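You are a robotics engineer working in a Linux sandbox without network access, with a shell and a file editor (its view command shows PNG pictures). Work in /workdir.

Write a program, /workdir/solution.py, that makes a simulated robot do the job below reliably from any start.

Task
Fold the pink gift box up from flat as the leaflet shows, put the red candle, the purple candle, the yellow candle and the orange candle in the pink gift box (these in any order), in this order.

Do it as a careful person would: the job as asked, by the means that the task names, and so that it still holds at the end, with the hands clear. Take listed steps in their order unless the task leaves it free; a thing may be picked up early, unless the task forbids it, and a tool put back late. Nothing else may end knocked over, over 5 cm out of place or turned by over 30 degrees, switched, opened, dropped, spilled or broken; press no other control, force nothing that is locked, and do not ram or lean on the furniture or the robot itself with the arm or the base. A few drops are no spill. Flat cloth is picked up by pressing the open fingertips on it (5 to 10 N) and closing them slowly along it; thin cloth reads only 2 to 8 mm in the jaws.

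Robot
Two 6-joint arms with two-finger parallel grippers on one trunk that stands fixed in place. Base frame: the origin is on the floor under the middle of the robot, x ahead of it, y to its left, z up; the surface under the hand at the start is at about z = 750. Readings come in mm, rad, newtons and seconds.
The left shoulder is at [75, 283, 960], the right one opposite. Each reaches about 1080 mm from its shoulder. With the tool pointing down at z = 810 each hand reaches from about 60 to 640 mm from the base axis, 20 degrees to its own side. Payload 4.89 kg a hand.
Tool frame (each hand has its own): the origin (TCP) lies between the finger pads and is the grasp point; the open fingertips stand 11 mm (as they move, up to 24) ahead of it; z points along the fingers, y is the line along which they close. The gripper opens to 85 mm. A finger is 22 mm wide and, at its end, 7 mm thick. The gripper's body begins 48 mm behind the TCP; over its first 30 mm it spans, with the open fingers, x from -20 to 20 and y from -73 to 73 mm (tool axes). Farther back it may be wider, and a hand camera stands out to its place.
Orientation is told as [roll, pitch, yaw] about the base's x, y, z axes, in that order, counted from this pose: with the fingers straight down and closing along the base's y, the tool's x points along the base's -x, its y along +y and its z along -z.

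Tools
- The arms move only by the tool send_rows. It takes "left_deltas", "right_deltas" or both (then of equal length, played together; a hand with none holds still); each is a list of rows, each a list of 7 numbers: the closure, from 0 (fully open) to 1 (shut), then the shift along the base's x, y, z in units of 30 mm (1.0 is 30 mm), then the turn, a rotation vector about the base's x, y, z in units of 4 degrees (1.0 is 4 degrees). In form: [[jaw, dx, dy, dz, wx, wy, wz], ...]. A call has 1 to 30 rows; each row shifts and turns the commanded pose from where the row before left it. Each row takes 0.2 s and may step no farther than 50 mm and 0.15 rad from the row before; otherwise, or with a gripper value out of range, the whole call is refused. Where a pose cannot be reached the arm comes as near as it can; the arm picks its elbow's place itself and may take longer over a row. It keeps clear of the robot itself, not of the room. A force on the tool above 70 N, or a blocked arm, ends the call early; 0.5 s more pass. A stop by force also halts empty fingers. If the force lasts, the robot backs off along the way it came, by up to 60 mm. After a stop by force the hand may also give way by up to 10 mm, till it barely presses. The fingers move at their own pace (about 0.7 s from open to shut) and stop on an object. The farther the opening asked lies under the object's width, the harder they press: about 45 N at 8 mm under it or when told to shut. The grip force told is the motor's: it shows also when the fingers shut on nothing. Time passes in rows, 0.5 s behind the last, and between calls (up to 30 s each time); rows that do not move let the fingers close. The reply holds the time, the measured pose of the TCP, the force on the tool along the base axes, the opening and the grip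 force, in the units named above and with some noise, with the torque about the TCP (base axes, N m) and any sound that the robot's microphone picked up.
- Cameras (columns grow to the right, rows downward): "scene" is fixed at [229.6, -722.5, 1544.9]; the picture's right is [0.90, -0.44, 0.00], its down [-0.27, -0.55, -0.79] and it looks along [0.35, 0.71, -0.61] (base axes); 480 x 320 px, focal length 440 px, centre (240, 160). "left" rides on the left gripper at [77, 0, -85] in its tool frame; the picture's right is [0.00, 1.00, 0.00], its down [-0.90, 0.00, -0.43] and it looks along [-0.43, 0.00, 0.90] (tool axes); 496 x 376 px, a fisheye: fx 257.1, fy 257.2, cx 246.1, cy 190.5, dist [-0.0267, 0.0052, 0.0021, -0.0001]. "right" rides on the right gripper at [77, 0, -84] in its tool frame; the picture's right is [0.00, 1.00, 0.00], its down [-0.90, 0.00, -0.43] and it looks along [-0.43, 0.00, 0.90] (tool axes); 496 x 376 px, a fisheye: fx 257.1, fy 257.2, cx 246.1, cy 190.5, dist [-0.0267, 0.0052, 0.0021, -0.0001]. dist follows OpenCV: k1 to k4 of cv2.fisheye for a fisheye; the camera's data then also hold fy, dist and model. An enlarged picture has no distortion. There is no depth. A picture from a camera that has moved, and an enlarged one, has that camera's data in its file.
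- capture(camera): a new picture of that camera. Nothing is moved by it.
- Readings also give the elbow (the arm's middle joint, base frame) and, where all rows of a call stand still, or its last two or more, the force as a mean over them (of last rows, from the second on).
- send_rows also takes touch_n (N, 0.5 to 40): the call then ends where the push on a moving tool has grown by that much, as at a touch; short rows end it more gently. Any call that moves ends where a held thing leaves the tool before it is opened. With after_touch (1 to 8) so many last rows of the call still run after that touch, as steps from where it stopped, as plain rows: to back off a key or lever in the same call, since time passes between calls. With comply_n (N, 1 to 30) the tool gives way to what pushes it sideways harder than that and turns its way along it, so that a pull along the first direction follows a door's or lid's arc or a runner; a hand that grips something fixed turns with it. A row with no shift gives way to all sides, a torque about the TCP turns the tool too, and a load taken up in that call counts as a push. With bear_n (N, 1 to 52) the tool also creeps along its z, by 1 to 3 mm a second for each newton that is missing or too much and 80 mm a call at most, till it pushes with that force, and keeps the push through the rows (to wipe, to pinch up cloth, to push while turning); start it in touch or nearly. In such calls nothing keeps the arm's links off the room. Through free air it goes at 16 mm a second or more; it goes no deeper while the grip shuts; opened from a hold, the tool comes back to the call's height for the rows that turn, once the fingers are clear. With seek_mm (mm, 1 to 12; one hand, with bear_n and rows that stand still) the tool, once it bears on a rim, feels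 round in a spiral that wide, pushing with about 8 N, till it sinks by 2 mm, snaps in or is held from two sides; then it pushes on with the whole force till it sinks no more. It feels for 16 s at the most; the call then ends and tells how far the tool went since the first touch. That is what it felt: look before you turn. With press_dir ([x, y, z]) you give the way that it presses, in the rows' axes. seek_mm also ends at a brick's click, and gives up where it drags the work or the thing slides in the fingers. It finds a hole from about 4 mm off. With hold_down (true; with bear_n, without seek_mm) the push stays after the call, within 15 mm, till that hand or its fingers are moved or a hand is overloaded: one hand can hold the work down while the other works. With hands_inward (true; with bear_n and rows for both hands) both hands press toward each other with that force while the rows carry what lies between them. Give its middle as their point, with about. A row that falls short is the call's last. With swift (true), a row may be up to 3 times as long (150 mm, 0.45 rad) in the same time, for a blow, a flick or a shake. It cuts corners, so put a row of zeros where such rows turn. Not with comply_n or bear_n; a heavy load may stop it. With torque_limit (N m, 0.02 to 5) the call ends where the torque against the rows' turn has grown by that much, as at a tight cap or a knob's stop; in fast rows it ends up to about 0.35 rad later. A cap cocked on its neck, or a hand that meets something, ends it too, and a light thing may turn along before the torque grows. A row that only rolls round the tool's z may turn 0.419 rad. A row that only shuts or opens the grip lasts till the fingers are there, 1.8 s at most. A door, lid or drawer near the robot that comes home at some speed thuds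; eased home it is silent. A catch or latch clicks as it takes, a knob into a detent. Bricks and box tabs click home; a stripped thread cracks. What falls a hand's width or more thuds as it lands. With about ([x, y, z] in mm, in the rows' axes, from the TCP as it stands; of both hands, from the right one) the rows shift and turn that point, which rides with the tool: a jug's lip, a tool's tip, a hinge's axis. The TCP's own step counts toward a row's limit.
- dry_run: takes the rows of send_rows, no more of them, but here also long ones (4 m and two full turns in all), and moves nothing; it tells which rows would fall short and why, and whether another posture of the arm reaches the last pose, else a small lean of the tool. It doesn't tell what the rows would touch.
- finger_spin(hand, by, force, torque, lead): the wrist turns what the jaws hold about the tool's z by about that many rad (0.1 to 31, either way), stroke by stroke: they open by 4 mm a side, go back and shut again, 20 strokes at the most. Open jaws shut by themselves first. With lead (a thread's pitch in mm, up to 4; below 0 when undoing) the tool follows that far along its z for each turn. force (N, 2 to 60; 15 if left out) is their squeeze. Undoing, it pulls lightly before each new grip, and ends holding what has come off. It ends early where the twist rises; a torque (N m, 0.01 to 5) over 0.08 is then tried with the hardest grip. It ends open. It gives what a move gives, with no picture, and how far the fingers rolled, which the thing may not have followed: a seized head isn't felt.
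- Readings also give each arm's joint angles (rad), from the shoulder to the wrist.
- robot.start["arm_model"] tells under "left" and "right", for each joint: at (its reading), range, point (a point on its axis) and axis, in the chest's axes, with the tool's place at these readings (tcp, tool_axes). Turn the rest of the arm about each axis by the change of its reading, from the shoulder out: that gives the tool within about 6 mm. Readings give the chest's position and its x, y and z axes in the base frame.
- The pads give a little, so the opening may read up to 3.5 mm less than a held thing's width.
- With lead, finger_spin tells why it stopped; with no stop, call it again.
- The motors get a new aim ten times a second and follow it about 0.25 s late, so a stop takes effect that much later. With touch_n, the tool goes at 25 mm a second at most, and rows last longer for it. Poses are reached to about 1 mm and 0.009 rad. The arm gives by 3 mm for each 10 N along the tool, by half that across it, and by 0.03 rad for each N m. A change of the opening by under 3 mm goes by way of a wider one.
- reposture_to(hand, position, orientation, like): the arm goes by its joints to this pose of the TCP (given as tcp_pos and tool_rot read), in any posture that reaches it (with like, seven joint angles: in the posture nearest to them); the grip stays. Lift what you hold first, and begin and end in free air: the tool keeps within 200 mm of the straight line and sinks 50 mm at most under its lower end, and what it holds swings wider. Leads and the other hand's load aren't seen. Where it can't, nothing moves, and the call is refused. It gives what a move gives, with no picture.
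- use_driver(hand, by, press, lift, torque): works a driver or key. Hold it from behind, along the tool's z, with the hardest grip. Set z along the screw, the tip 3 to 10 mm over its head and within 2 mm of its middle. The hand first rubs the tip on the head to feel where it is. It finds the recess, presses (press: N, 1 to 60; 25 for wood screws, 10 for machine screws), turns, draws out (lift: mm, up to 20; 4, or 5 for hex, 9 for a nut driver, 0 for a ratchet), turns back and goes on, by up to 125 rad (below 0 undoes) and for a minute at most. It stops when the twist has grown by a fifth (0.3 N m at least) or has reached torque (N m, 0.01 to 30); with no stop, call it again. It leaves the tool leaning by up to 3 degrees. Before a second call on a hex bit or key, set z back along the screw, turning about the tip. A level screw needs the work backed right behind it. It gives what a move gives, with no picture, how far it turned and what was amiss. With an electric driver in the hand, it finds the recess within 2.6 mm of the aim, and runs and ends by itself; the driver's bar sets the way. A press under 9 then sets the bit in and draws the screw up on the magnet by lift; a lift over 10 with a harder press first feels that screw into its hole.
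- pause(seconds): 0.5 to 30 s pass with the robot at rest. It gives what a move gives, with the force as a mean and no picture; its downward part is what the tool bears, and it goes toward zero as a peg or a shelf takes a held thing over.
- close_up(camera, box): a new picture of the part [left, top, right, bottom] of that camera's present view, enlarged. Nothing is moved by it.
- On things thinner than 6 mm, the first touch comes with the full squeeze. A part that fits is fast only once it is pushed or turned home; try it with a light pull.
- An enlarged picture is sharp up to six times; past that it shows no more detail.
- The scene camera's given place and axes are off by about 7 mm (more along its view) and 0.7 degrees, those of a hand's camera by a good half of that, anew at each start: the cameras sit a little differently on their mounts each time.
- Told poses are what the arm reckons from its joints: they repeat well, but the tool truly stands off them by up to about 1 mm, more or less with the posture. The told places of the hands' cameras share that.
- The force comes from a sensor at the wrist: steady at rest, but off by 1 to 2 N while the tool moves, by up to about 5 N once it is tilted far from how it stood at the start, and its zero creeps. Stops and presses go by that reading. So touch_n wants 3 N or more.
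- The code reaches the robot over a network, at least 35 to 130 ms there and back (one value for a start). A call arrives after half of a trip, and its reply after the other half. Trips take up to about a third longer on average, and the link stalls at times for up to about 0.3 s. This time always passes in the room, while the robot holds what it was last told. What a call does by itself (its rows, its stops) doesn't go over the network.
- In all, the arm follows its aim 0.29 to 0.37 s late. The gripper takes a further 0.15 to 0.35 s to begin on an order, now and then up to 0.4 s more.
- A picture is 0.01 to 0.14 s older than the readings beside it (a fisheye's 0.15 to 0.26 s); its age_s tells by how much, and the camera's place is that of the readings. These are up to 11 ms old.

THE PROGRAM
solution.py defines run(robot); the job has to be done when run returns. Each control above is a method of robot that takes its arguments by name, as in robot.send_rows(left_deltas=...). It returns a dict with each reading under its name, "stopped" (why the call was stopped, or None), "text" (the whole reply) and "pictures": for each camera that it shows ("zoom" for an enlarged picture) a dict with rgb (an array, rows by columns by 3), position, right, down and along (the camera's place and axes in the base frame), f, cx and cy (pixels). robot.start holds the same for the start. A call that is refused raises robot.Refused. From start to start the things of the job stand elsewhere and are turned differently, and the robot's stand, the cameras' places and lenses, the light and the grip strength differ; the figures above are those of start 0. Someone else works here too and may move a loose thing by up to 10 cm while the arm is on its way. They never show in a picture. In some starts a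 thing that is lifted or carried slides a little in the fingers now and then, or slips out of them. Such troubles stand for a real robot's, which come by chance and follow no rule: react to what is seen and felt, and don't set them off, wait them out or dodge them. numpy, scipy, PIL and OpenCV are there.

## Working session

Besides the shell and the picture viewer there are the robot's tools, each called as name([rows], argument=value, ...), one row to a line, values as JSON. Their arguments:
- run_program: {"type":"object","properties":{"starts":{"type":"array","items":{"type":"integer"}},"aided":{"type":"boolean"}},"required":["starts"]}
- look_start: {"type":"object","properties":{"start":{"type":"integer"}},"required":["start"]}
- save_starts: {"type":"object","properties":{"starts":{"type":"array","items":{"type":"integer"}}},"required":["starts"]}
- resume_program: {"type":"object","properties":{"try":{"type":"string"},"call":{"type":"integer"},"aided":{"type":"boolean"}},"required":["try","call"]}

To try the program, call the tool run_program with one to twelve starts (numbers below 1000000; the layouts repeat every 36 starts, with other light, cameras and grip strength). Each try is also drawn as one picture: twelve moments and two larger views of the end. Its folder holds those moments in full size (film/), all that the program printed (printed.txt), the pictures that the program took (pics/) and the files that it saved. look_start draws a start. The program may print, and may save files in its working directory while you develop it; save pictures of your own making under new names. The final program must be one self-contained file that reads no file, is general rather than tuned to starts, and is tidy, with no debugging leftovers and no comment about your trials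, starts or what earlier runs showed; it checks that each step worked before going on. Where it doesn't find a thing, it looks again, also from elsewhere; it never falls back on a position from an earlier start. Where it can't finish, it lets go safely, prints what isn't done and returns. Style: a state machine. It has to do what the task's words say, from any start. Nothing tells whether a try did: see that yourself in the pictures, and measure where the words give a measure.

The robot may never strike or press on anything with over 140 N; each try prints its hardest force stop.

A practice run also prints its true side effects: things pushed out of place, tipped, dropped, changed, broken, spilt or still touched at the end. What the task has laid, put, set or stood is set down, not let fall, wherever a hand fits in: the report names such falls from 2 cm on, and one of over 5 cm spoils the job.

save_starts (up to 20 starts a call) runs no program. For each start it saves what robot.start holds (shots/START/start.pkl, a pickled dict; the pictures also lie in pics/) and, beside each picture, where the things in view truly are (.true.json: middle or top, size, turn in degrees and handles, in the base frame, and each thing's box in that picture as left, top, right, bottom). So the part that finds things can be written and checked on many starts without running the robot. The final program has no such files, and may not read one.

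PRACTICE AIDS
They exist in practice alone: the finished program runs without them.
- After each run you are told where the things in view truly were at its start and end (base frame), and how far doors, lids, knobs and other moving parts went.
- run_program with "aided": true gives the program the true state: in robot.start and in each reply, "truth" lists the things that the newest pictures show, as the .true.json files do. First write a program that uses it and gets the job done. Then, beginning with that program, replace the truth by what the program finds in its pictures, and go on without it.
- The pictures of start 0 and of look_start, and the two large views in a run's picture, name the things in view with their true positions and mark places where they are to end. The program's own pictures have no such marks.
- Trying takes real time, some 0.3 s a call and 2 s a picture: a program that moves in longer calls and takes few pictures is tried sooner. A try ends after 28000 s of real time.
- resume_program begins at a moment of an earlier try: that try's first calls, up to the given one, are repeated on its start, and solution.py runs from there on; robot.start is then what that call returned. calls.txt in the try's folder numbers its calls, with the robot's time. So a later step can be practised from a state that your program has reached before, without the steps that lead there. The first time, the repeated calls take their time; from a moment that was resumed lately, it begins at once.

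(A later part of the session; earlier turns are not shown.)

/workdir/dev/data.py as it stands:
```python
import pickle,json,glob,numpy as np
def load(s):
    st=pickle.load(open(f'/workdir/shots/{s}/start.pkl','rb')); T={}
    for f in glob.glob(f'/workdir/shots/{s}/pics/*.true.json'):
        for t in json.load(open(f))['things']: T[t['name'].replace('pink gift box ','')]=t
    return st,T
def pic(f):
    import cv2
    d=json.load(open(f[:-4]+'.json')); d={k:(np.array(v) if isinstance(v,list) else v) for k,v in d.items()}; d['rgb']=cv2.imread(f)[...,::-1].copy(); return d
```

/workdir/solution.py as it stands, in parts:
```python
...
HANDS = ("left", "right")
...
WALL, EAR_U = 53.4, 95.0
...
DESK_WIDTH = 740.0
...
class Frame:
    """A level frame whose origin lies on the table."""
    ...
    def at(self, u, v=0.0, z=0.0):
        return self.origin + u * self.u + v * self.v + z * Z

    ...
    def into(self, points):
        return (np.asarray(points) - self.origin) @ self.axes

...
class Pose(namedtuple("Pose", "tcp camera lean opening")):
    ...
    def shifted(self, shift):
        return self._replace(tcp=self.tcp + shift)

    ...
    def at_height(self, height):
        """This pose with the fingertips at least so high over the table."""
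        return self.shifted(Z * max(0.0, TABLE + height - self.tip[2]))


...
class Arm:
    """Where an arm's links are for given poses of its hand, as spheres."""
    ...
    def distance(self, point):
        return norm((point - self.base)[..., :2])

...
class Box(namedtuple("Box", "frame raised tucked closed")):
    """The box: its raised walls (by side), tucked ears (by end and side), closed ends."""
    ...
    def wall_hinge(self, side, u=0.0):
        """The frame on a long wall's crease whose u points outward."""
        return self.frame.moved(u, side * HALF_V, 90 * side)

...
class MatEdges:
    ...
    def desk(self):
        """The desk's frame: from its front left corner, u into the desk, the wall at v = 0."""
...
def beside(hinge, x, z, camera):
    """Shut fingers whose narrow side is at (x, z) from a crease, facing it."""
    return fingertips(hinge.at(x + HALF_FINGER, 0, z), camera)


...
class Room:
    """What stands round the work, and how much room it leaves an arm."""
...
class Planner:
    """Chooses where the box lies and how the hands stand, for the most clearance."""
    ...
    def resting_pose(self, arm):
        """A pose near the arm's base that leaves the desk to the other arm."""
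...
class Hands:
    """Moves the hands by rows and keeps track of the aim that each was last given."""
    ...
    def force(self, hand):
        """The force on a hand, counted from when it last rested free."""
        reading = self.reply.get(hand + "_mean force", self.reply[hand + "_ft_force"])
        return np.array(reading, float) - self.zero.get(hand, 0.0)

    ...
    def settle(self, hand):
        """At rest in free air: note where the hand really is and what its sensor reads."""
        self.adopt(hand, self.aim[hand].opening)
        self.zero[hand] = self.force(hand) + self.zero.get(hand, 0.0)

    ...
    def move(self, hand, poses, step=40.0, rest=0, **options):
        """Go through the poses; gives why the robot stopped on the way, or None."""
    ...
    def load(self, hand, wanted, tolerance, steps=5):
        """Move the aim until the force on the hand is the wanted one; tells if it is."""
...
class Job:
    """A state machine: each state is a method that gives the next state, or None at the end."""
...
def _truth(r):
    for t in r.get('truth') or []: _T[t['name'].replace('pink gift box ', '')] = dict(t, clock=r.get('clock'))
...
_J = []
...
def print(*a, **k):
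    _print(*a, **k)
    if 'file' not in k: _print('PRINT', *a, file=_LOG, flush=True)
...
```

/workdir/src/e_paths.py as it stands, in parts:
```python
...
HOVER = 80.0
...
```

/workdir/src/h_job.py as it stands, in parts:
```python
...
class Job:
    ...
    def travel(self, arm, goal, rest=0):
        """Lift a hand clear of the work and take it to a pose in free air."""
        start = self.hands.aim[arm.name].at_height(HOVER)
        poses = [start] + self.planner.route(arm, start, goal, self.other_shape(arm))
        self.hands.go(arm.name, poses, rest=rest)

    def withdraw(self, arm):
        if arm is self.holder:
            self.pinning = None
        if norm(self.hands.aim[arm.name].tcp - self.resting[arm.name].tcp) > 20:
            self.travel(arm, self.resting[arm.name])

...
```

```bash
cd /workdir; sed -n 111,420p runs/038_start3/log.txt | grep -v 'candles\|travel:\|press:' | sed 's/<_run_code:88//; s/lbe=-16 rbe=-16//' | cut -c1-190 | sed -n 1,150p
```

```text
  locate [-1] [] [] [495.6 196.1  70.8] ang [87.  90.4] n 70 score 19481 err [-0.9 -0.8] 0.2 
STATE fold_wall #80 t205
   #81 t208.1 shift:1168<load:1176<brace:1445 W [ 55.6 -31.8 255.1] [-0.4  0.2 -0.7] w0.0 H [ 5.6 -0.3 35.3] bw=87   
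   #82 t209.6 shift:1168<load:1176<brace:1445 W [ 55.5 -31.8 255.2] [-0.2  0.3 -0.6] w0.0 H [ 6.7 -3.5 37.2] bw=87   
   #84 t215.1 lift_edge:1481<fold_wall:1504 W [  0.2 137.8  30.1] [ 0.1 -0.2 -0. ] w0.0 H [ 6.2 -3.3 37.5] bw=87   
   #85 t217.2 lift_edge:1483<fold_wall:1504 W [ -0.1 138.   23.9] [-1.2  0.1  2.8] w0.0 H [ 6.3 -3.  37.4] bw=87   
   #86 t218.6 shift:1168<lift_edge:1487<fold_wall:1504 W [ -0.3 132.9  23.7] [-9.2  1.  21.9] w0.0 H [-1.7 -1.1  3.7] bw=87   STOP stopped in row 5 (left hand): the force on the tool passed 
PRINT setback in fold_wall: left hand: stopped in row 5 (left hand): the force on the tool passed its limit at 70 N (the readings are from after the stop); the commanded pose is now the meas
STATE recover #86 t219
   #87 t221.5 let_go:1669<recover:1672 W [ -0.1 133.6 144.7] [-0.3  0.5 -1. ] w0.0 H [ 0.4 -0.4  1.6] bw=87   
   #88 t224.1 let_go:1669<recover:1672 W [ -0.1 133.4 144.6] [-0.6 -0.  -0.8] w0.0 H [-0.2  0.4 -0.8] bw=87   
STATE look #88 t224
  locate [-1] [] [] [495.2 196.4  70.8] ang [87.  90.2] n 129 score 34393 err [-1.4 -0.3] 0.2 
STATE decide #92 t236
  plan ('wall', 1) c21 move [0. 0. 0.] None pin [-0.  -8.   6.6] cam -161 lean 20 [ 0 60] real 0.4
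STATE pin #92 t236
  locate [-1] [] [] [495.4 196.5  70.8] ang [87.  90.3] n 69 score 19664 err [-1.6 -0.1] 0.2 
STATE fold_wall #100 t256
   #101 t259.0 shift:1168<load:1176<brace:1445 W [ 55.3 -31.1 255.4] [-0.4  0.5 -0.3] w0.0 H [ 5.  -2.2 35.9] bw=87   
   #102 t260.4 shift:1168<load:1176<brace:1445 W [ 55.3 -31.2 255.4] [-0.6  0.3 -0.3] w0.0 H [ 7.  -3.2 37.3] bw=87   
   #104 t265.1 lift_edge:1481<fold_wall:1504 W [ -0.9 138.6  31.4] [-0.3 -0.1 -0.4] w0.0 H [ 6.6 -3.1 37.5] bw=87   
   #105 t267.5 lift_edge:1483<fold_wall:1504 W [  0.3 138.6  23.9] [0.3 1.3 5. ] w0.0 H [ 6.3 -3.1 37.3] bw=87   
   #106 t268.6 shift:1168<lift_edge:1487<fold_wall:1504 W [  0.3 136.4  24.1] [0.2 0.1 1.1] w0.0 H [-1.5 -0.8  2.8] bw=87   STOP stopped in row 3 (left hand): the force on the tool passed it
PRINT setback in fold_wall: left hand: stopped in row 3 (left hand): the force on the tool passed its limit at 70 N (the readings are from after the stop); the commanded pose is now the meas
STATE recover #106 t269
   #107 t271.4 let_go:1669<recover:1672 W [  0.4 137.  143.7] [ 0.2 -0.3 -0.1] w0.0 H [-1.5  0.3  2.6] bw=87   
   #108 t274.1 let_go:1669<recover:1672 W [  0.5 136.9 143.4] [ 0.6 -0.3 -0.6] w0.0 H [ 0.2  0.7 -0.9] bw=87   
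STATE look #108 t274
  locate [-1] [] [] [494.7 196.   70.8] ang [87.  90.4] n 127 score 34952 err [-0.9 -0.6] 0.2 
STATE decide #111 t282
  plan ('wall', 1) c21 move [0. 0. 0.] None pin [-0.  -8.   6.6] cam -161 lean 20 [ 0 60] real 0.5
STATE pin #111 t282
  locate [-1] [] [] [494.7 196.7  70.8] ang [87.  90.2] n 68 score 20198 err [-0.6 -0.5] 0.2 
STATE fold_wall #120 t304
   #121 t306.3 shift:1168<load:1176<brace:1445 W [ 55.  -32.1 253.6] [-0.  -0.1 -0.6] w0.0 H [ 5.1 -1.  37.6] bw=87   
   #122 t307.7 shift:1168<load:1176<brace:1445 W [ 54.9 -32.2 253.6] [-0.  -0.3 -0.7] w0.0 H [ 6.6 -3.8 37.8] bw=87   
   #124 t312.4 lift_edge:1481<fold_wall:1504 W [ -0.1 138.6  29.3] [ 0.3 -0.3 -0.6] w0.0 H [ 6.1 -3.5 37.8] bw=87   
   #125 t314.5 lift_edge:1483<fold_wall:1504 W [ -0.  137.   23.8] [-1.1  0.1  3.7] w0.0 H [ 6.1 -3.4 37.6] bw=87   
   #126 t316.7 shift:1168<lift_edge:1487<fold_wall:1504 W [  0.1 130.5  24.1] [-5.3  2.6  4.2] w0.0 H [ 6.4 -3.1 37.7] bw=87   
   #127 t318.6 shift:1168<load:1176<lift_edge:1489 W [  0.1 130.1  24.3] [-14.7   6.4   4.9] w0.0 H [ 6.7 -3.2 37.4] bw=87   
   #128 t320.0 shift:1168<load:1176<lift_edge:1489 W [  0.1 129.9  24.3] [-17.6   7.2   5.7] w0.0 H [ 6.9 -3.2 37.2] bw=87   
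   #129 t321.5 shift:1168<load:1176<lift_edge:1489 W [ -0.  130.   24.3] [-17.5   3.8   3. ] w0.0 H [ 7.  -3.1 37.2] bw=87   
   #130 t322.9 shift:1168<load:1176<lift_edge:1489 W [ -0.  129.9  24.5] [-16.2   6.6   0.3] w0.0 H [ 7.  -3.3 37.2] bw=87   
   #131 t326.8 stroke:1466<lift_edge:1495<fold_wall:1504 W [  0.  115.8  60.5] [-18.1   6.9  10.8] w0.0 H [ 7.4 -3.1 36.8] bw=87 fw=43   
   #132 t328.0 stroke:1466<lift_edge:1496<fold_wall:1504 W [ -0.1 136.7  69.7] [ 0.7  0.6 -0.6] w0.0 H [ 7.  -3.3 37.1] bw=87 fw=18   
   #133 t330.5 stroke:1466<fold_wall:1506 W [ 59.7 133.3  25.3] [-0.6  0.1  0.2] w0.0 H [ 6.2 -2.9 37.8] bw=87 fw=18   
   #134 t334.1 stroke:1466<fold_wall:1508 W [60.3 79.4 61.6] [-3.3  0.9  1.4] w0.0 H [ 6.  -2.9 37.8] bw=87 fw=89   
   #135 t337.4 stroke:1466<fold_wall:1509 W [59.7 44.6 46.6] [-14.4   5.8  16.1] w0.0 H [ 7.1 -2.9 37.3] bw=87 fw=148 lbe=-16 lfe=-31 rbe=-16 rfe=-31  
   #136 t343.9 wait:1190<fold_wall:1510 W [60.  43.  44.6] [-7.8  3.8  8.3] w0.0 H [ 6.6 -3.  37.6] bw=87 fw=152 lbe=-16 lfe=-51 rbe=-16 rfe=-51  
   #137 t345.8 stroke:1466<fold_wall:1511 W [60.5 86.7 61.8] [ 1.  -0.3  0.3] w0.0 H [ 6.4 -3.  37.8] bw=87 fw=89 lbe=-16 lfe=-25 rbe=-16 rfe=-25  
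  locate [-1, 1] [] [] [494.1 196.5  70.7] ang [92.5 90. ] n 55 score 12634 err [-0.1 -1. ] -0.7 
  locate [-1] [] [] [494.7 196.4  70.8] ang [87.  90.6] n 41 score 8025 err [-0.3 -0.4] -0.8 
STATE unpin #139 t348
STATE decide #140 t356
STATE search #140 t356
STATE decide #141 t356
  plan ('end', 1) c22 move [ -9.1   3.5 -30. ] (1, 180) pin [-30.   -0.    6.6] cam -180 lean 20 [] real 8.7
STATE drag #141 t356
   #143 t369.2 drag:1415<_run_module_as_main:203 W [ 1.1 67.2 54.3] [ 0.9 -0.1  0.8] w40.0 H [-0.   0.7  0.2] bw=87 fw=89 lbe=-16 lfe=-25 rbe=-16 rfe=-25  
   #144 t370.7 drag:1416<_run_module_as_main:203 W [ 1.  67.  55.3] [ 0.6 -0.5  0.3] w2.8 H [0.1 0.9 0.2] bw=87 fw=89 lbe=-16 lfe=-25 rbe=-16 rfe=-25  
   #145 t372.0 grip:1182<drag:1417 W [ 1.1 67.  55.3] [ 0.7 -0.3  0.2] w2.8 H [-0.  1.  0.] bw=87 fw=90 lbe=-16 lfe=-25 rbe=-16 rfe=-25  
   #146 t376.0 drag:1420<_run_module_as_main:203 W [35.1 67.3 55. ] [ 0.9 -0.3  0.5] w2.8 H [-0.1  1.1  0.2] bw=87 fw=89 lbe=-16 lfe=-25 rbe=-16 rfe=-25  
   #147 t377.9 release:1187<drag:1424 W [ 1.3 67.2 55. ] [ 0.8 -0.1  0.7] w30.0 H [-0.2  1.2  0.2] bw=87 fw=89 lbe=-16 lfe=-25 rbe=-16 rfe=-25  
   #148 t379.1 shift:1168<drag:1425 W [  1.   67.6 106.1] [ 0.6 -0.3  0. ] w30.0 H [-0.   1.   0.2] bw=87 fw=89 lbe=-16 lfe=-25 rbe=-16 rfe=-25  
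STATE look #148 t379
  locate [-1, 1] [] [] [484.9 199.5  41. ] ang [91.9 90.6] n 120 score 25238 err [-0.2 -0.5] 0.0 
STATE decide #150 t383
  plan ('end', 1) c22 move [0. 0. 0.] None pin [-30.    0.    6.6] cam -180 lean 20 [] real 0.5
STATE pin #150 t383
  locate [-1, 1] [] [] [482.4 202.8  40.1] ang [95.6 86.6] n 56 score 16601 err [-0.4 -4.5] 0.9 
STATE fold_ears #159 t403
   #161 t409.7 stroke:1466<fold_ears:1527 W [117.1 106.9  29.9] [ 0.1 -0.3  0.3] w0.0 H [ 0.1 -2.8 37.7] bw=87 fw=89 lbe=-16 lfe=-25 rbe=-16 rfe=-25  
   #162 t414.4 stroke:1466<fold_ears:1528 W [69.  29.5 52.4] [ 1.4 -0.2 -0.3] w0.0 H [ 0.9 -2.9 37.5] bw=87 fw=86 lbe=-16 lfe=144 rbe=-16 rfe=-25  
   #163 t420.9 wait:1190<fold_ears:1529 W [69.  29.5 52.4] [ 1.4 -0.4 -0.2] w0.0 H [ 0.6 -3.  37.5] bw=87 fw=86 lbe=-16 lfe=144 rbe=-16 rfe=-25  
   #164 t422.4 stroke:1466<fold_ears:1530 W [110.9  23.7  53. ] [-0.1 -0.5  0.9] w0.0 H [ 0.1 -3.3 38.1] bw=87 fw=84 lbe=-16 lfe=88 rbe=-16 rfe=-25  
   #166 t426.7 stroke:1466<fold_ears:1533 W [61.3 74.2 57.7] [-4.1  6.2  0.5] w0.0 H [ 0.6 -3.6 37.3] bw=87 fw=92 lbe=-16 lfe=84 rbe=-16 rfe=-25  
   #167 t427.8 stroke:1466<fold_ears:1534 W [61.2 95.4 58.1] [ 1.  -0.2 -0.3] w0.0 H [ 0.1 -3.2 37.5] bw=87 fw=90 lbe=-16 lfe=84 rbe=-16 rfe=-25  
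   #169 t431.9 stroke:1466<fold_ears:1527 W [ 116.9 -108.    29.7] [ 0.1  0.1 -0.2] w0.0 H [ 0.2 -2.9 37.7] bw=87 fw=90 lbe=-16 lfe=84 rbe=-16 rfe=-25  
   #170 t436.5 stroke:1466<fold_ears:1528 W [ 69.4 -31.3  53.3] [0.9 1.  0.8] w0.0 H [-0.1 -2.9 37.3] bw=85 fw=90 lbe=139 lfe=84 rbe=-16 rfe=-25  
   #171 t443.1 wait:1190<fold_ears:1529 W [ 69.4 -31.2  53.3] [1.  0.6 0.7] w0.0 H [-0.  -2.7 37.1] bw=85 fw=90 lbe=139 lfe=84 rbe=-16 rfe=-25  
   #172 t444.5 stroke:1466<fold_ears:1530 W [111.  -24.9  53. ] [0.  0.  0.5] w0.0 H [-0.1 -2.9 37.3] bw=83 fw=90 lbe=88 lfe=84 rbe=-16 rfe=-25  
   #174 t448.8 stroke:1466<fold_ears:1533 W [ 62.4 -76.5  59.9] [ 8.1 -6.6  1.7] w0.0 H [-2.9 -0.6 37.7] bw=92 fw=90 lbe=82 lfe=84 rbe=-16 rfe=-25  
   #175 t449.9 stroke:1466<fold_ears:1534 W [ 62.  -97.2  58.3] [ 1.2 -0.2  0.2] w0.0 H [-2.7 -0.1 37.6] bw=87 fw=90 lbe=82 lfe=84 rbe=-16 rfe=-25  
  locate [-1, 1] [(1, -1), (1, 1)] [] [480.9 204.5  41.3] ang [96.  87.1] n 62 score 16353 err [-0.7 -4. ] 0.7 
  locate [-1, 1] [(1, 1)] [] [480.6 204.4  41.3] ang [96.1 87. ] n 60 score 15874 err [-0.4 -4.1] 0.7 
  locate [-1, 1] [(1, -1)] [] [480.9 204.6  41.2] ang [96.1 87. ] n 60 score 16094 err [-0.7 -4.1] 0.8 
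  locate [-1, 1] [] [] [480.7 204.3  41.3] ang [96.1 87. ] n 58 score 15630 err [-0.4 -4. ] 0.7 
STATE fold_flap #177 t453
   #178 t458.5 shift:1168<load:1176<brace:1445 W [ 38.8 -50.5 253.3] [ 0.5  0.1 -0.2] w0.0 H [-1.  -0.2 37.2] bw=87 fw=90 lbe=82 lfe=84 rbe=-16 rfe=-25  
   #180 t464.1 lift_edge:1481<fold_flap:1548 W [229.4  -1.4  29.6] [0.5 0.3 0.5] w0.0 H [-0.9  0.  36.7] bw=87 fw=89 lbe=82 lfe=84 rbe=-16 rfe=-25  
   #181 t466.1 lift_edge:1483<fold_flap:1548 W [227.9   0.   24.2] [0.7 0.2 3.5] w0.0 H [-0.7 -0.  36.4] bw=87 fw=89 lbe=82 lfe=84 rbe=-16 rfe=-25  
   #182 t468.4 shift:1168<lift_edge:1487<fold_flap:1548 W [219.8   0.6  24.2] [1.2 2.  1.4] w0.0 H [-1.  -0.2 36.5] bw=87 fw=89 lbe=82 lfe=84 rbe=-16 rfe=-25  
   #183 t469.8 shift:1168<load:1176<lift_edge:1489 W [219.6   0.6  24.2] [5.  5.1 0.7] w0.0 H [-1.2 -0.4 36.7] bw=87 fw=89 lbe=82 lfe=84 rbe=-16 rfe=-25  
   #184 t474.5 stroke:1466<lift_edge:1495<fold_flap:1548 W [202.9   0.5  64.7] [7.4 4.2 5.3] w0.0 H [-1.4 -0.5 36.7] bw=87 fw=89 lbe=82 lfe=84 liw=28 lwt=20 rbe=-16 rfe=-25  
   #185 t475.9 stroke:1466<lift_edge:1496<fold_flap:1548 W [229.3   0.3  70.1] [-0.  -0.8  0.3] w0.0 H [-1.9 -0.3 36.9] bw=87 fw=89 lbe=82 lfe=84 liw=10 lwt=6 rbe=-16 rfe=-25  
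   #186 t477.4 stroke:1466<fold_flap:1550 W [225.4   0.6  27.5] [ 0.3 -0.3  0.3] w0.0 H [-1.3 -0.3 36.5] bw=87 fw=89 lbe=82 lfe=84 liw=10 lwt=6 rbe=-16 rfe=-25  
   #187 t482.4 stroke:1466<fold_flap:1552 W [156.2   0.2  98.9] [ 1.   0.7 -0.4] w0.0 H [-1.  -0.1 36.6] bw=86 fw=88 lbe=82 lfe=84 liw=27 low=40 lwt=22 rbe=-16 rfe=-25  
   #188 t487.3 stroke:1466<fold_flap:1552 W [173.8  -0.   96.9] [-0.1  0.4  0.1] w39.6 H [-1.  -0.3 37. ] bw=85 fw=88 lbe=82 lfe=84 liw=24 low=46 lwt=18 rbe=-16 rfe=-25  
   #189 t492.6 stroke:1466<fold_flap:1554 W [100.8  -0.4  97.7] [ 1.8 -0.3  2.3] w40.0 H [-1.  -0.9 36.4] bw=83 fw=86 lbe=90 lfe=90 liw=28 low=90 lwt=23 rbe=-16 rfe=-25  
   #190 t497.6 stroke:1466<fold_flap:1554 W [85.7  0.5 30.3] [-1.2 -1.8  1.6] w31.6 H [-1.  -0.6 36.3] bw=86 fw=86 lbe=90 lfe=90 liw=59 low=89 lwt=98 rbe=-16 rfe=-25  
   #191 t501.1 stroke:1466<fold_flap:1558 W [94.6  0.4 31.8] [-4.2  1.5  3.8] w9.6 H [-1.  -0.1 36.6] bw=86 fw=86 lbe=90 lfe=90 liw=108 low=90 lwt=72 rbe=-16 rfe=-25  
   #192 t502.7 stroke:1466<fold_flap:1559 W [94.5 -0.3 30.5] [-0.4 -0.4 -0.5] w20.4 H [-1.2 -0.1 36.8] bw=86 fw=86 lbe=90 lfe=90 liw=102 low=90 lwt=77 rbe=-16 rfe=-25  
   #193 t504.2 stroke:1466<fold_flap:1560 W [94.2  0.2 96.4] [-0.6  0.6 -0.9] w20.4 H [-0.9 -0.3 36.7] bw=86 fw=86 lbe=90 lfe=90 liw=101 low=90 lwt=78 rbe=-16 rfe=-25  
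   #194 t505.6 stroke:1466<fold_flap:1561 W [92.7 -0.5 90.3] [-0.1  0.1 -0.7] w0.0 H [-1.2 -0.3 37.1] bw=86 fw=86 lbe=90 lfe=90 liw=101 low=90 lwt=78 rbe=-16 rfe=-25  
   #195 t508.9 stroke:1466<fold_flap:1562 W [92.5 -0.2 80.2] [-3.8  0.1 17.7] w0.0 H [-0.3 -0.  36.4] bw=86 fw=86 lbe=90 lfe=90 liw=91 low=89 lwt=88 rbe=-16 rfe=-25 click, click 
   #196 t511.0 stroke:1466<fold_flap:1563 W [ 93.1   0.3 105. ] [-0.4  0.  -0.3] w0.0 H [-0.8 -0.6 36.9] bw=86 fw=86 lbe=90 lfe=90 liw=91 low=89 lwt=88 rbe=-16 rfe=-25  
  locate [-1, 1] [(1, -1), (1, 1)] [1] [478.2 206.2  41.9] ang [96.8 82. ] n 59 score 10305 err [ 0.1 -7.1] 0.1 
  locate [-1, 1] [(1, -1), (1, 1)] [] [477.5 205.8  42.1] ang [97.1 81.7] n 48 score 4212 err [ 0.9 -7.3] -0.1 
STATE unpin #198 t514
STATE decide #199 t522
  plan ('end', -1) c21 move [  6.8  -6.2 140. ] (1, 0) pin [30.  -0.   7.8] cam 0 lean 27 [] real 2.2
STATE drag #199 t522
   #201 t529.6 drag:1415<_run_module_as_main:203 W [-0.  67.7 55.1] [-0.4 -0.1 -0.4] w40.0 H [-0.   0.5 -0.2] bw=86 fw=86 lbe=90 lfe=90 liw=91 low=89 lwt=88 rbe=-16 rfe=-25  
   #202 t531.1 drag:1416<_run_module_as_main:203 W [ 0.  67.6 56.3] [-0.3 -0.7 -0.2] w2.8 H [-0.4  0.3  0. ] bw=86 fw=89 lbe=90 lfe=90 liw=91 low=89 lwt=88 rbe=-16 rfe=-25  
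   #203 t533.2 grip:1182<drag:1417 W [-0.7 68.6 56.6] [-0.2 -0.6 -0.2] w2.8 H [-0.4  0.3 -0. ] bw=86 fw=89 lbe=90 lfe=90 liw=91 low=89 lwt=88 rbe=-16 rfe=-25  
   #204 t537.2 drag:1420<_run_module_as_main:203 W [-48.9  37.8  56.4] [-0.1  0.1 -0.2] w2.8 H [-0.2  0.9 -0.1] bw=86 fw=89 lbe=90 lfe=90 liw=91 low=89 lwt=88 rbe=-16 rfe=-25  
   #205 t541.1 drag:1420<_run_module_as_main:203 W [-43.4 -60.5  56.8] [-0.9 -0.1 -0.7] w2.8 H [-0.9  0.8  0.2] bw=86 fw=90 lbe=90 lfe=90 liw=91 low=89 lwt=88 rbe=-16 rfe=-25  
   #206 t543.1 release:1187<drag:1424 W [ 1.  67.3 57.1] [-0.3  0.  -0.4] w30.0 H [-0.8  0.7  0.1] bw=86 fw=90 lbe=90 lfe=90 liw=91 low=89 lwt=88 rbe=-16 rfe=-25  
   #207 t544.4 shift:1168<drag:1425 W [  1.1  67.1 106.5] [-0.5 -0.1 -0.8] w30.0 H [-0.1  0.9  0.2] bw=86 fw=90 lbe=90 lfe=90 liw=91 low=89 lwt=88 rbe=-16 rfe=-25  
STATE look #207 t544
  locate [-1, 1] [(1, -1), (1, 1)] [1] [485.  200.4 181.5] ang [91.5 90.8] n 110 score 19252 err [-1.   2.4] -0.5 
STATE decide #209 t548
  plan ('end', -1) c21 move [0. 0. 0.] None pin [30.   0.   7.8] cam 0 lean 27 [] real 0.4
STATE pin #209 t548
  locate [-1, 1] [(1, -1), (1, 1)] [1] [485.  202.9 181.1] ang [89.8 91.9] n 50 score 13659 err [-1.   3.9] -0.1 
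STATE fold_ears #217 t569
   #219 t574.6 stroke:1466<fold_ears:1527 W [-114.7  107.1   31.6] [-0.4 -0.3  0.2] w0.0 H [ 0.  -2.1 38.5] bw=86 fw=90 lbe=90 lfe=90 liw=91 low=89 lwt=88 rbe=-15 rfe=-25  
   #220 t579.2 stroke:1466<fold_ears:1528 W [-66.4  30.1  54.6] [ 0.6  0.4 -0.3] w0.0 H [ 0.1 -1.9 38.5] bw=86 fw=90 lbe=90 lfe=90 liw=91 low=89 lwt=88 rbe=-15 rfe=144  
   #221 t585.8 wait:1190<fold_ears:1529 W [-66.5  30.1  54.6] [ 0.3  0.5 -0.4] w0.0 H [ 0.  -1.8 38.2] bw=86 fw=90 lbe=90 lfe=90 liw=91 low=89 lwt=88 rbe=-15 rfe=144  
   #222 t587.2 stroke:1466<fold_ears:1530 W [-108.7   24.5   54.6] [-0.9 -0.7 -0.4] w0.0 H [-0.5 -1.4 38.1] bw=86 fw=90 lbe=90 lfe=90 liw=91 low=89 lwt=88 rbe=-15 rfe=92  
   #224 t591.2 stroke:1466<fold_ears:1533 W [-60.   75.4  61.4] [ 0.4 -8.4  0.7] w0.0 H [-4.1  0.4 40.9] bw=86 fw=91 lbe=90 lfe=90 liw=91 low=90 lwt=88 rbe=-15 rfe=85  STOP stopped in row 8 
PRINT setback in fold_ears: a stroke was stopped: stopped in row 8 (right hand): the force on the tool passed its limit at 70 N (the readings are from after the stop); the commanded pose is 
STATE recover #224 t591
   #225 t593.3 let_go:1669<recover:1672 W [-60.1  75.2 143.1] [-0.4 -0.8  0. ] w0.0 H [-0.7  0.   2. ] bw=86 fw=91 lbe=90 lfe=90 liw=91 low=90 lwt=88 rbe=-15 rfe=85  
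   #226 t596.0 let_go:1669<recover:1672 W [-60.3  75.3 143. ] [-0.2 -0.5 -0.1] w0.0 H [-0.5 -0.1 -0.4] bw=86 fw=91 lbe=90 lfe=90 liw=91 low=90 lwt=88 rbe=-15 rfe=85  
STATE look #226 t596
  locate [-1, 1] [(1, -1), (1, 1)] [1] [484.6 206.2 183.6] ang [92.4 91.2] n 112 score 18605 err [-0.2  3.2] 0.4 
STATE decide #229 t604
  plan ('end', -1) c21 move [0. 0. 0.] None pin [30.  -0.   7.8] cam 0 lean 27 [] real 0.3
STATE pin #229 t604
  locate [-1, 1] [(1, -1), (1, 1)] [1] [484.2 207.7 183.1] ang [91.2 92.5] n 49 score 12705 err [-1.5  4.8] 0.9 
STATE fold_ears #237 t624
   #239 t628.8 stroke:1466<fold_ears:1527 W [-115.4  107.4   30.8] [-0.5  0.  -0.3] w0.0 H [-1.2 -0.4 37.3] bw=86 fw=91 lbe=90 lfe=90 liw=91 low=90 lwt=88 rbe=-15 rfe=85  
   #240 t633.5 stroke:1466<fold_ears:1528 W [-66.8  30.6  53.3] [ 0.  -0.1 -0.2] w0.0 H [-0.8 -0.6 36.8] bw=86 fw=91 lbe=90 lfe=90 liw=91 low=90 lwt=88 rbe=-15 rfe=146  
   #241 t640.0 wait:1190<fold_ears:1529 W [-66.8  30.6  53.3] [ 0.   0.2 -0.3] w0.0 H [-0.8 -0.6 36.7] bw=86 fw=91 lbe=90 lfe=90 liw=91 low=90 lwt=88 rbe=-15 rfe=146  
   #242 t641.4 stroke:1466<fold_ears:1530 W [-108.5   24.7   53.5] [-0.2  0.1 -0.8] w0.0 H [-1.  -0.2 36.9] bw=86 fw=91 lbe=90 lfe=90 liw=91 low=90 lwt=88 rbe=-15 rfe=93  
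   #244 t646.6 stroke:1466<fold_ears:1533 W [-60.7  75.7  60.5] [  1.5 -10.9   1.8] w0.0 H [-2.1  2.9 35.9] bw=86 fw=92 lbe=90 lfe=90 liw=91 low=90 lwt=88 rbe=-15 rfe=87  
   #245 t647.6 stroke:1466<fold_ears:1534 W [-60.1  96.   58.8] [ 0.2  0.  -0.4] w0.0 H [-2.1  3.  36. ] bw=86 fw=91 lbe=90 lfe=90 liw=91 low=90 lwt=88 rbe=-15 rfe=87  
   #247 t651.7 stroke:1466<fold_ears:1527 W [-115.5 -107.6   30.8] [-0.6 -0.1 -0.5] w0.0 H [-2.2  2.4 36.5] bw=86 fw=91 lbe=90 lfe=90 liw=91 low=90 lwt=88 rbe=-15 rfe=87  
   #248 t656.4 stroke:1466<fold_ears:1528 W [-67.1 -30.5  53.8] [ 0.5 -0.7 -0.3] w0.0 H [-1.6  2.1 36.8] bw=86 fw=91 lbe=90 lfe=90 liw=91 low=90 lwt=88 rbe=141 rfe=87  
```

```bash
cd /workdir; ls runs/038_start3/film; cat runs/038_start3/printed.txt | cut -c1-200; grep -n "def lift_edge" -A32 dev/rec*.py | cut -c1-170 | head -70
```

```text
00_0s.png
01_41s.png
02_67s.png
03_108s.png
04_155s.png
05_224s.png
06_282s.png
07_376s.png
08_527s.png
09_692s.png
10_769s.png
11_866s.png
setback in fold_wall: left hand: stopped in row 5 (left hand): the force on the tool passed its limit at 70 N (the readings are from after the stop); the commanded pose is now the measured one
setback in fold_wall: left hand: stopped in row 5 (left hand): the force on the tool passed its limit at 70 N (the readings are from after the stop); the commanded pose is now the measured one
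setback in fold_wall: left hand: stopped in row 5 (left hand): the force on the tool passed its limit at 70 N (the readings are from after the stop); the commanded pose is now the measured one
setback in fold_wall: left hand: stopped in row 3 (left hand): the force on the tool passed its limit at 70 N (the readings are from after the stop); the commanded pose is now the measured one
setback in fold_ears: a stroke was stopped: stopped in row 8 (right hand): the force on the tool passed its limit at 70 N (the readings are from after the stop); the commanded pose is now the measured
done
t 866.1 real 1420
```

```bash
cd /workdir; ls runs/038_start3/pics | head -12; ls runs/038_start3/pics | wc -l; cat dev/common.py; sed -n 420,600p runs/038_start3/log.txt | grep  'candles\|STATE\|set_down\|take_c\|grip\|locate' | sed 's/<_run_code:88//; s/bw=.*rwt=[0-9]*//' | cut -c1-170 | tail -52
```

```text
000_left.json
000_left.png
000_right.json
000_right.png
000_scene.json
000_scene.png
004_left.json
004_left.png
007_left.json
007_left.png
009_left.json
009_left.png
82
import sys,pickle,glob,time; sys.path.insert(0,'/workdir/dev')
for f in sorted(glob.glob('/workdir/src/*.py')): exec(compile(open(f).read(),f,'exec'))
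from data import load,pic
np.set_printoptions(precision=1,suppress=True,linewidth=200)
def save(ims,cols):
    ims=list(ims)+[ims[0]*0]*(-len(ims)%cols)
    cv2.imwrite('/tmp/a.png',np.vstack([np.hstack(ims[i:i+cols]) for i in range(0,len(ims),cols)])[...,::-1])
   #308 t805.6 travel:1250<take_candle:1589<carry:1626 W [-45.8 322.9 112.8] [ 2.1 -2.8 -0.5] w72.8 H [0.6 1.6 0.8]   
  candles p[ 168. -388.]e1 r[  94. -340.]e2 y[  58. -724.]e1 o[ 206. -685.]e1
   #310 t806.9 take_candle:1600<carry:1626<pack:1648 W [-46.3 321.  112.6] [-0.6  0.5  0. ] w72.8 H [0.6 1.5 0.8]   
   #311 t809.0 take_candle:1601<carry:1626<pack:1648 W [-46.9 320.9  71.1] [-0.4  0.5  0.7] w72.8 H [0.5 1.6 0.4]   
  candles p[ 168. -388.]e1 r[  94. -340.]e2 y[  58. -724.]e1 o[ 206. -685.]e1
   #313 t810.3 take_candle:1600<carry:1626<pack:1648 W [-46.9 320.9  71.2] [-0.4  0.4  0.6] w72.8 H [0.5 1.6 0.6]   
   #314 t812.9 take_candle:1601<carry:1626<pack:1648 W [-46.2 320.6  33.5] [-1.   0.9 -0.3] w72.8 H [0.4 1.6 0.4]   
   #315 t814.5 grip:1182<take_candle:1604<carry:1626 W [-46.2 320.6  33.6] [-1.4  1.   0.8] w47.6 H [0.4 1.8 0.4]   
   #317 t823.1 set_down:1613<carry:1633<pack:1648 W [38.3 27.6 42.6] [-1.  -0.1 -1. ] w47.6 H [0.4 1.5 0.1]   
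   #318 t825.1 set_down:1614<carry:1633<pack:1648 W [37.8 27.8 36.8] [ 0.1 -0.4 -0.3] w47.6 H [0.2 1.7 0.4]   STOP stopped in row 8 (left hand): the force on the tool cha
   #319 t826.4 release:1187<set_down:1619<carry:1633 W [37.8 27.8 36.8] [-0.4 -0.4 -0.6] w57.6 H [0.2 1.5 0.5]   
   #320 t827.8 shift:1168<set_down:1621<carry:1633 W [ 38.3  27.6 116.5] [-0.6 -0.2 -1.1] w57.6 H [0.4 1.1 0.4]   
STATE look #320 t828
  candles p[ 168. -389.]e1 r[  94. -341.]e1 y[  58. -724.]e1 o[  96. -404.]e3
  locate [-1, 1] [(-1, -1), (-1, 1), (1, -1), (1, 1)] [-1, 1] [484.7 202.2 184.3] ang [96.8 90.9] n 98 score 8666 err [-0.4 -0.7] -0.3 
STATE decide #322 t830
STATE pack #322 t830
   #323 t835.6 travel:1250<take_candle:1589<carry:1626 W [103.5 349.  112.7] [-1.2 -0.4 -0.1] w72.0 H [0.6 1.8 0.8]   
  candles p[ 168. -389.]e1 r[  94. -341.]e1 y[  58. -722.]e1 o[  96. -404.]e3
   #325 t836.8 take_candle:1600<carry:1626<pack:1648 W [101.8 347.2 112.4] [ 0.4  0.7 -0.1] w72.0 H [0.7 1.8 0.5]   
   #326 t838.9 take_candle:1601<carry:1626<pack:1648 W [101.5 347.4  71.7] [0.2 0.7 0.5] w72.0 H [0.2 1.6 0.7]   
  candles p[ 168. -389.]e1 r[  94. -341.]e1 y[  58. -722.]e1 o[  96. -404.]e3
   #328 t840.1 take_candle:1600<carry:1626<pack:1648 W [101.5 347.4  71.8] [0.4 1.1 0.7] w72.0 H [0.3 1.5 0.4]   
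   #329 t842.6 take_candle:1601<carry:1626<pack:1648 W [101.6 347.5  34.1] [-0.3  1.   0.3] w72.0 H [0.3 1.3 0.4]   
   #330 t844.5 grip:1182<take_candle:1604<carry:1626 W [101.6 347.6  34.3] [-0.2  1.   0.6] w47.2 H [0.2 1.4 0.5]   
   #332 t853.8 set_down:1613<carry:1633<pack:1648 W [-32.7 -34.2  43.8] [ 0.2  0.9 -0.5] w47.2 H [0.9 1.9 0.3]   
   #333 t855.9 set_down:1614<carry:1633<pack:1648 W [-32.9 -33.9  37.1] [-0.3  0.5  0.3] w47.2 H [0.4 2.  0.7]   STOP stopped in row 8 (left hand): the force on the tool 
   #334 t857.5 release:1187<set_down:1619<carry:1633 W [-32.9 -33.9  37.1] [-0.2  0.4  0.3] w57.2 H [0.5 2.  0.6]   
   #335 t859.0 shift:1168<set_down:1621<carry:1633 W [-32.2 -34.2 116.8] [-0.3  0.3  0. ] w57.2 H [0.1 1.8 0.2]   
STATE look #335 t859
  candles p[ 168. -390.]e2 r[  93. -340.]e2 y[ 164. -330.]e2 o[  96. -404.]e3
  locate [-1, 1] [(-1, -1), (-1, 1), (1, -1), (1, 1)] [-1, 1] [484.4 203.  184.2] ang [94.9 92. ] n 99 score 6879 err [-0.6  0. ] -0.2 
STATE decide #337 t862
STATE pack #337 t862
STATE finish #337 t862
```

View /workdir/runs/038_start3/film/04_155s.png

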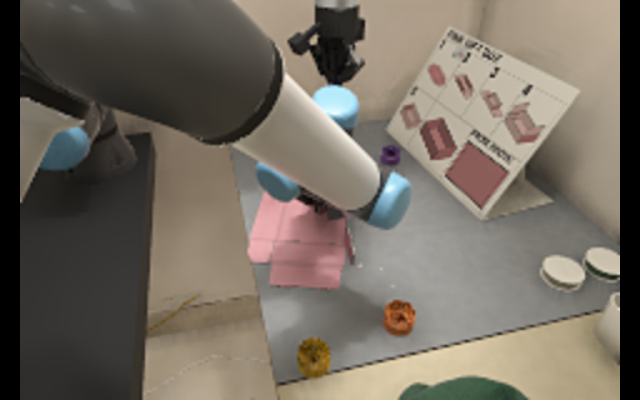

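```bash
cd /workdir; cat dev/build.sh; ls shots | wc -l; cat > dev/resume.py <<'EOF'


def resumed(robot, folder, call, start):
    st = _pickle.load(open('/workdir/runs/%s/state_%d.pkl' % (folder, call), 'rb'))
    s0 = _pickle.load(open('/workdir/shots/%d/start.pkl' % (start % 36), 'rb'))
    j = Job.__new__(Job); j.robot = robot; j.hands = Hands(robot); j.pictures = []
    F = lambda p: Frame(p, p[2])
    j.room = Room(F(st['desk']), F(st['leaflet'])); j.room.candles = st['candles']
    middle = j.room.desk.at(200, -DESK_WIDTH / 2)
    j.worker, j.holder = sorted((Arm(h, s0) for h in HANDS), key=lambda a: a.distance(middle))
    j.planner = Planner(j.room, j.worker, j.holder)
    j.resting = {a.name: j.planner.resting_pose(a) for a in (j.worker, j.holder)}
    j.mounts = st['mounts']; b = st['box']; j.box = Box(F(b[0]), *b[1:]); j.angles = {1: 90, -1: 90}; j.steps = []
    j.pinning = j.pressing = j.in_hand = None; j.packed = st['packed']; j.shifts = j.setbacks = 0
    _J.append(j); _truth(robot.start)
    return j
EOF
cat > /tmp/x1.py <<'EOF'


def run(robot):
    j = resumed(robot, '038_start3', 41, 3); H = j.hands; hand = j.worker.name
    cam = H.aim[hand].camera
    for u, extra in ((0, 0), (0, 0), (0, 0), (60, 0), (60, 0), (60, 0), (30, 0), (30, 0), (-30, 0)):
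        hinge = j.box.wall_hinge(1, u); x = WALL + 12
        H.move(hand, [H.aim[hand].at_height(20), beside(hinge, x, 20, cam), beside(hinge, x, 6, cam)], step=15, rest=3); H.settle(hand)
        H.move(hand, [beside(hinge, x, -1.2, cam)], step=2, rest=3)
        f = H.force(hand)
        stop = H.move(hand, [H.aim[hand].shifted(-9 * hinge.u)], step=2, rest=3)
        print(u, 'desk', j.room.desk.into(H.aim[hand].tcp), f, H.force(hand), (stop or '')[:70])
EOF
dev/build.sh dev/resume.py /tmp/x1.py; tail -3 solution.py
```

```text
#!/bin/bash
cd /workdir
if [ "$1" = final ]; then cat src/*.py > solution.py; else cat src/*.py dev/trace.py $@ > solution.py; fi
python -c "import ast;ast.parse(open('solution.py').read())" && wc -l solution.py
36
1787 solution.py
        f = H.force(hand)
        stop = H.move(hand, [H.aim[hand].shifted(-9 * hinge.u)], step=2, rest=3)
        print(u, 'desk', j.room.desk.into(H.aim[hand].tcp), f, H.force(hand), (stop or '')[:70])
```

resume_program(try="038_start3", call=45, aided=true)

```text
start 3: the program ran to its end; ended at 175 s after 27 calls; force stops 4, the hardest at 70 N; side effects: gift box is still touched; picture: runs/039_start3/film.png
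truly, at the start (base frame, mm): pink gift box middle [496.0, 197.0, 751.0], turned -110.0 degrees; red candle middle [525.0, 496.0, 769.0], turned -157.0 degrees; pink gift box inside top [500.0, 195.0, 753.0], turned -110.0 degrees; purple candle middle [725.0, 350.0, 769.0], turned 96.0 degrees; yellow candle middle [408.0, -153.0, 769.0], turned 86.0 degrees; orange candle middle [556.0, -116.0, 769.0], turned -178.0 degrees; pink gift box left front ear middle [451.0, 345.0, 751.0], turned to 0.0 degrees (shut 90.0, open 0.0); pink gift box left outer wall middle [538.0, 314.0, 751.0], turned to 0.0 degrees (shut 90.0, open 0.0); pink gift box left wall top middle [548.0, 342.0, 751.0], turned to 0.0 degrees (shut 90.0, open 0.0); pink gift box left inner wall middle [558.0, 370.0, 751.0], turned to 0.0 degrees (shut 90.0, open 0.0); pink gift box front wall middle [408.0, 228.0, 751.0], turned to 0.0 degrees (shut 90.0, open 0.0); pink gift box right back ear middle [541.0, 49.0, 751.0], turned to 0.0 degrees (shut 90.0, open 0.0); pink gift box right inner wall middle [434.0, 23.0, 751.0], turned to 0.0 degrees (shut 90.0, open 0.0); pink gift box right wall top middle [444.0, 51.0, 751.0], turned to 0.0 degrees (shut 90.0, open 0.0); pink gift box right outer wall middle [454.0, 79.0, 751.0], turned to 0.0 degrees (shut 90.0, open 0.0); pink gift box left back ear middle [624.0, 283.0, 751.0], turned to 0.0 degrees (shut 90.0, open 0.0)
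truly, at the end (base frame, mm): pink gift box middle [497.0, 196.0, 751.0], turned -109.0 degrees; red candle middle [525.0, 496.0, 769.0], turned -157.0 degrees; pink gift box inside top [501.0, 195.0, 753.0], turned -109.0 degrees; purple candle middle [725.0, 350.0, 769.0], turned 96.0 degrees; yellow candle middle [408.0, -153.0, 769.0], turned 86.0 degrees; orange candle middle [556.0, -116.0, 769.0], turned -178.0 degrees; pink gift box back wall middle [562.0, 174.0, 778.0], turned to 86.8 degrees (shut 90.0, open 0.0); pink gift box front wall middle [410.0, 227.0, 752.0], turned to 0.0 degrees (shut 90.0, open 0.0); pink gift box right front ear middle [370.0, 109.0, 752.0], turned to 0.0 degrees (shut 90.0, open 0.0); pink gift box right outer wall middle [456.0, 78.0, 752.0], turned to 0.1 degrees (shut 90.0, open 0.0); pink gift box right back ear middle [528.0, 55.0, 776.0], turned to -15.7 degrees (shut 90.0, open 0.0); pink gift box left outer wall middle [539.0, 314.0, 752.0], turned to 0.0 degrees (shut 90.0, open 0.0); pink gift box left back ear middle [610.0, 287.0, 776.0], turned to -15.7 degrees (shut 90.0, open 0.0); pink gift box right wall top middle [446.0, 50.0, 752.0], turned to -0.0 degrees (shut 90.0, open 0.0); pink gift box left wall top middle [549.0, 342.0, 752.0], turned to -0.0 degrees (shut 90.0, open 0.0); pink gift box left front ear middle [452.0, 344.0, 752.0], turned to 0.0 degrees (shut 90.0, open 0.0)
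truly, parts that move: pink gift box left front ear turns from 90 (shut) to 0 (open) degrees: 0 at the start, 0 to 0 on the way, 0 at the end; pink gift box left outer wall turns from 90 (shut) to 0 (open) degrees: 0 at the start, 0 to 0 on the way, 0 at the end; pink gift box left wall top turns from 90 (shut) to 0 (open) degrees: 0 at the start, 0 to 0 on the way, -0 at the end; pink gift box left inner wall turns from 90 (shut) to 0 (open) degrees: 0 at the start, 0 to 0 on the way, -0 at the end; pink gift box front wall turns from 90 (shut) to 0 (open) degrees: 0 at the start, 0 to 0 on the way, 0 at the end; pink gift box right back ear turns from 90 (shut) to 0 (open) degrees: 0 at the start, -35.1 to 0 on the way, -15.7 at the end; pink gift box right inner wall turns from 90 (shut) to 0 (open) degrees: 0 at the start, 0 to 0 on the way, -0 at the end; pink gift box right wall top turns from 90 (shut) to 0 (open) degrees: 0 at the start, 0 to 0 on the way, -0 at the end
0 desk [  20.  -329.9   23. ] [-0.6  0.2  3.2] [-1.5  0.3  3.6] 
0 desk [  20.  -329.9   23. ] [-0.7  0.1  1.8] [-0.8  0.7  2.1] 
0 desk [  14.3 -327.5   23.9] [-0.9 -0.5  3.6] [-0.1 -0.6  0.7] stopped in row 4 (left hand): the force on the tool passed its limit a
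60 desk [  39.7 -273.2   23. ] [-0.5  0.2  1.1] [-1.   0.5  2.5] 
60 desk [  39.7 -273.2   23. ] [-0.7 -0.5  2.5] [-1.2  0.4  3.8] 
60 desk [  37.6 -272.4   24. ] [-1.2 -0.4  3.1] [-0.9 -0.1 -0.6] stopped in row 6 (left hand): the force on the tool passed its limit a
30 desk [  29.9 -301.6   23. ] [ 1.5 -0.9  3.3] [-0.5 -0.4  4.4] 
30 desk [  29.  -302.    23.9] [-0.8  0.2  3.5] [-7.5  0.7 20.7] stopped in row 7 (left hand): the force on the tool passed its limit a
-30 desk [   4.9 -356.6   23.9] [-0.6  0.3  3.4] [0.7 0.5 0.3] stopped in row 4 (left hand): the force on the tool passed its limit a
```

```bash
cd /workdir; cat > /tmp/x1.py <<'EOF'


def run(robot):
    j = resumed(robot, '038_start3', 41, 3); H = j.hands; hand = j.worker.name
    cam0 = H.aim[hand].camera
    H.move(hand, [H.aim[hand].at_height(90)])
    H.move(j.holder.name, [H.aim[j.holder.name].at_height(90)]); j.withdraw(j.holder)
    hinge = j.box.wall_hinge(1, 60); print('cam', cam0, hinge.yaw, robot.start['left_joint angles'])
    far = Frame(j.room.desk.at(300, -480), hinge.yaw)
    for name, fr, x, dcam, z, d in (('in', hinge, 64, 0, -1.2, (-9, 0)), ('out', hinge, 56, 0, -1.2, (9, 0)), ('rest', hinge, 60, 0, -1.2, (0, 0)), ('air', hinge, 64, 0, 1.0, (-9, 0)),
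                                 ('in180', hinge, 64, 180, -1.2, (-9, 0)), ('far', far, 0, 0, -1.2, (-9, 0))):
        cam = cam0 + dcam; res = []
        j.travel(j.worker, beside(fr, x, HOVER, cam))
        for k in range(5):
            H.move(hand, [H.aim[hand].at_height(6), beside(fr, x, 6, cam)], step=15, rest=3); H.settle(hand)
            H.move(hand, [beside(fr, x, z, cam)], step=2, rest=3)
            f = H.force(hand)[2]
            stop = H.move(hand, [H.aim[hand].shifted(d[0] * fr.u + d[1] * fr.v)], step=2, rest=3 if d[0] else 8)
            res.append('%.0f/%.0f%s' % (f, H.force(hand)[2], ' STOP' if stop else ''))
        print(name, res)
EOF
dev/build.sh dev/resume.py /tmp/x1.py
```

```text
1795 solution.py
```

resume_program(try="038_start3", call=45)

```text
start 3: the program ran to its end; ended at 330 s after 99 calls; force stops 1, the hardest at 70 N; side effects: none; picture: runs/040_start3/film.png
truly, at the start (base frame, mm): pink gift box middle [496.0, 197.0, 751.0], turned -110.0 degrees; red candle middle [525.0, 496.0, 769.0], turned -157.0 degrees; pink gift box inside top [500.0, 195.0, 753.0], turned -110.0 degrees; purple candle middle [725.0, 350.0, 769.0], turned 96.0 degrees; yellow candle middle [408.0, -153.0, 769.0], turned 86.0 degrees; orange candle middle [556.0, -116.0, 769.0], turned -178.0 degrees; pink gift box left front ear middle [451.0, 345.0, 751.0], turned to 0.0 degrees (shut 90.0, open 0.0); pink gift box left outer wall middle [538.0, 314.0, 751.0], turned to 0.0 degrees (shut 90.0, open 0.0); pink gift box left wall top middle [548.0, 342.0, 751.0], turned to 0.0 degrees (shut 90.0, open 0.0); pink gift box left inner wall middle [558.0, 370.0, 751.0], turned to 0.0 degrees (shut 90.0, open 0.0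); pink gift box front wall middle [408.0, 228.0, 751.0], turned to 0.0 degrees (shut 90.0, open 0.0); pink gift box right back ear middle [541.0, 49.0, 751.0], turned to 0.0 degrees (shut 90.0, open 0.0); pink gift box right inner wall middle [434.0, 23.0, 751.0], turned to 0.0 degrees (shut 90.0, open 0.0); pink gift box right wall top middle [444.0, 51.0, 751.0], turned to 0.0 degrees (shut 90.0, open 0.0); pink gift box right outer wall middle [454.0, 79.0, 751.0], turned to 0.0 degrees (shut 90.0, open 0.0); pink gift box left back ear middle [624.0, 283.0, 751.0], turned to 0.0 degrees (shut 90.0, open 0.0)
truly, at the end (base frame, mm): pink gift box middle [494.0, 194.0, 751.0], turned -110.0 degrees; red candle middle [525.0, 496.0, 769.0], turned -157.0 degrees; pink gift box inside top [498.0, 193.0, 753.0], turned -110.0 degrees; purple candle middle [725.0, 350.0, 769.0], turned 96.0 degrees; yellow candle middle [408.0, -153.0, 769.0], turned 86.0 degrees; orange candle middle [556.0, -116.0, 769.0], turned -178.0 degrees; pink gift box back wall middle [558.0, 171.0, 778.0], turned to 86.6 degrees (shut 90.0, open 0.0); pink gift box right back ear middle [524.0, 53.0, 776.0], turned to -15.7 degrees (shut 90.0, open 0.0); pink gift box right outer wall middle [452.0, 77.0, 752.0], turned to 0.1 degrees (shut 90.0, open 0.0); pink gift box left back ear middle [607.0, 285.0, 776.0], turned to -15.7 degrees (shut 90.0, open 0.0); pink gift box right wall top middle [442.0, 49.0, 752.0], turned to -0.0 degrees (shut 90.0, open 0.0); pink gift box right inner wall middle [432.0, 21.0, 752.0], turned to -0.0 degrees (shut 90.0, open 0.0); pink gift box left outer wall middle [536.0, 312.0, 752.0], turned to 0.0 degrees (shut 90.0, open 0.0); pink gift box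 left wall top middle [546.0, 340.0, 752.0], turned to -0.0 degrees (shut 90.0, open 0.0); pink gift box front wall middle [406.0, 226.0, 752.0], turned to 0.0 degrees (shut 90.0, open 0.0); pink gift box right front ear middle [365.0, 108.0, 752.0], turned to 0.0 degrees (shut 90.0, open 0.0)
truly, parts that move: pink gift box left front ear turns from 90 (shut) to 0 (open) degrees: 0 at the start, 0 to 0 on the way, 0 at the end; pink gift box left outer wall turns from 90 (shut) to 0 (open) degrees: 0 at the start, 0 to 0 on the way, 0 at the end; pink gift box left wall top turns from 90 (shut) to 0 (open) degrees: 0 at the start, 0 to 0 on the way, -0 at the end; pink gift box left inner wall turns from 90 (shut) to 0 (open) degrees: 0 at the start, 0 to 0 on the way, -0 at the end; pink gift box front wall turns from 90 (shut) to 0 (open) degrees: 0 at the start, 0 to 0 on the way, 0 at the end; pink gift box right back ear turns from 90 (shut) to 0 (open) degrees: 0 at the start, -15.7 to 0 on the way, -15.7 at the end; pink gift box right inner wall turns from 90 (shut) to 0 (open) degrees: 0 at the start, 0 to 0 on the way, -0 at the end; pink gift box right wall top turns from 90 (shut) to 0 (open) degrees: 0 at the start, 0 to 0 on the way, -0 at the end
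cam 161.206984319709 160.88278485034573 [0.143, 0.166, 0.0, 2.559, 2.723, 1.573, -0.185]
in ['5/4', '2/3', '3/4', '3/4', '2/-0']
out ['3/3', '4/4', '1/4', '1/3', '3/4']
rest ['4/4', '2/3', '1/1', '3/2', '1/1']
air ['0/-0', '-0/-0', '-0/0', '-0/-0', '0/0']
in180 ['3/5 STOP', '3/5', '1/2', '1/4', '3/4']
far ['3/5', '2/3', '2/3', '2/3', '3/3']
```

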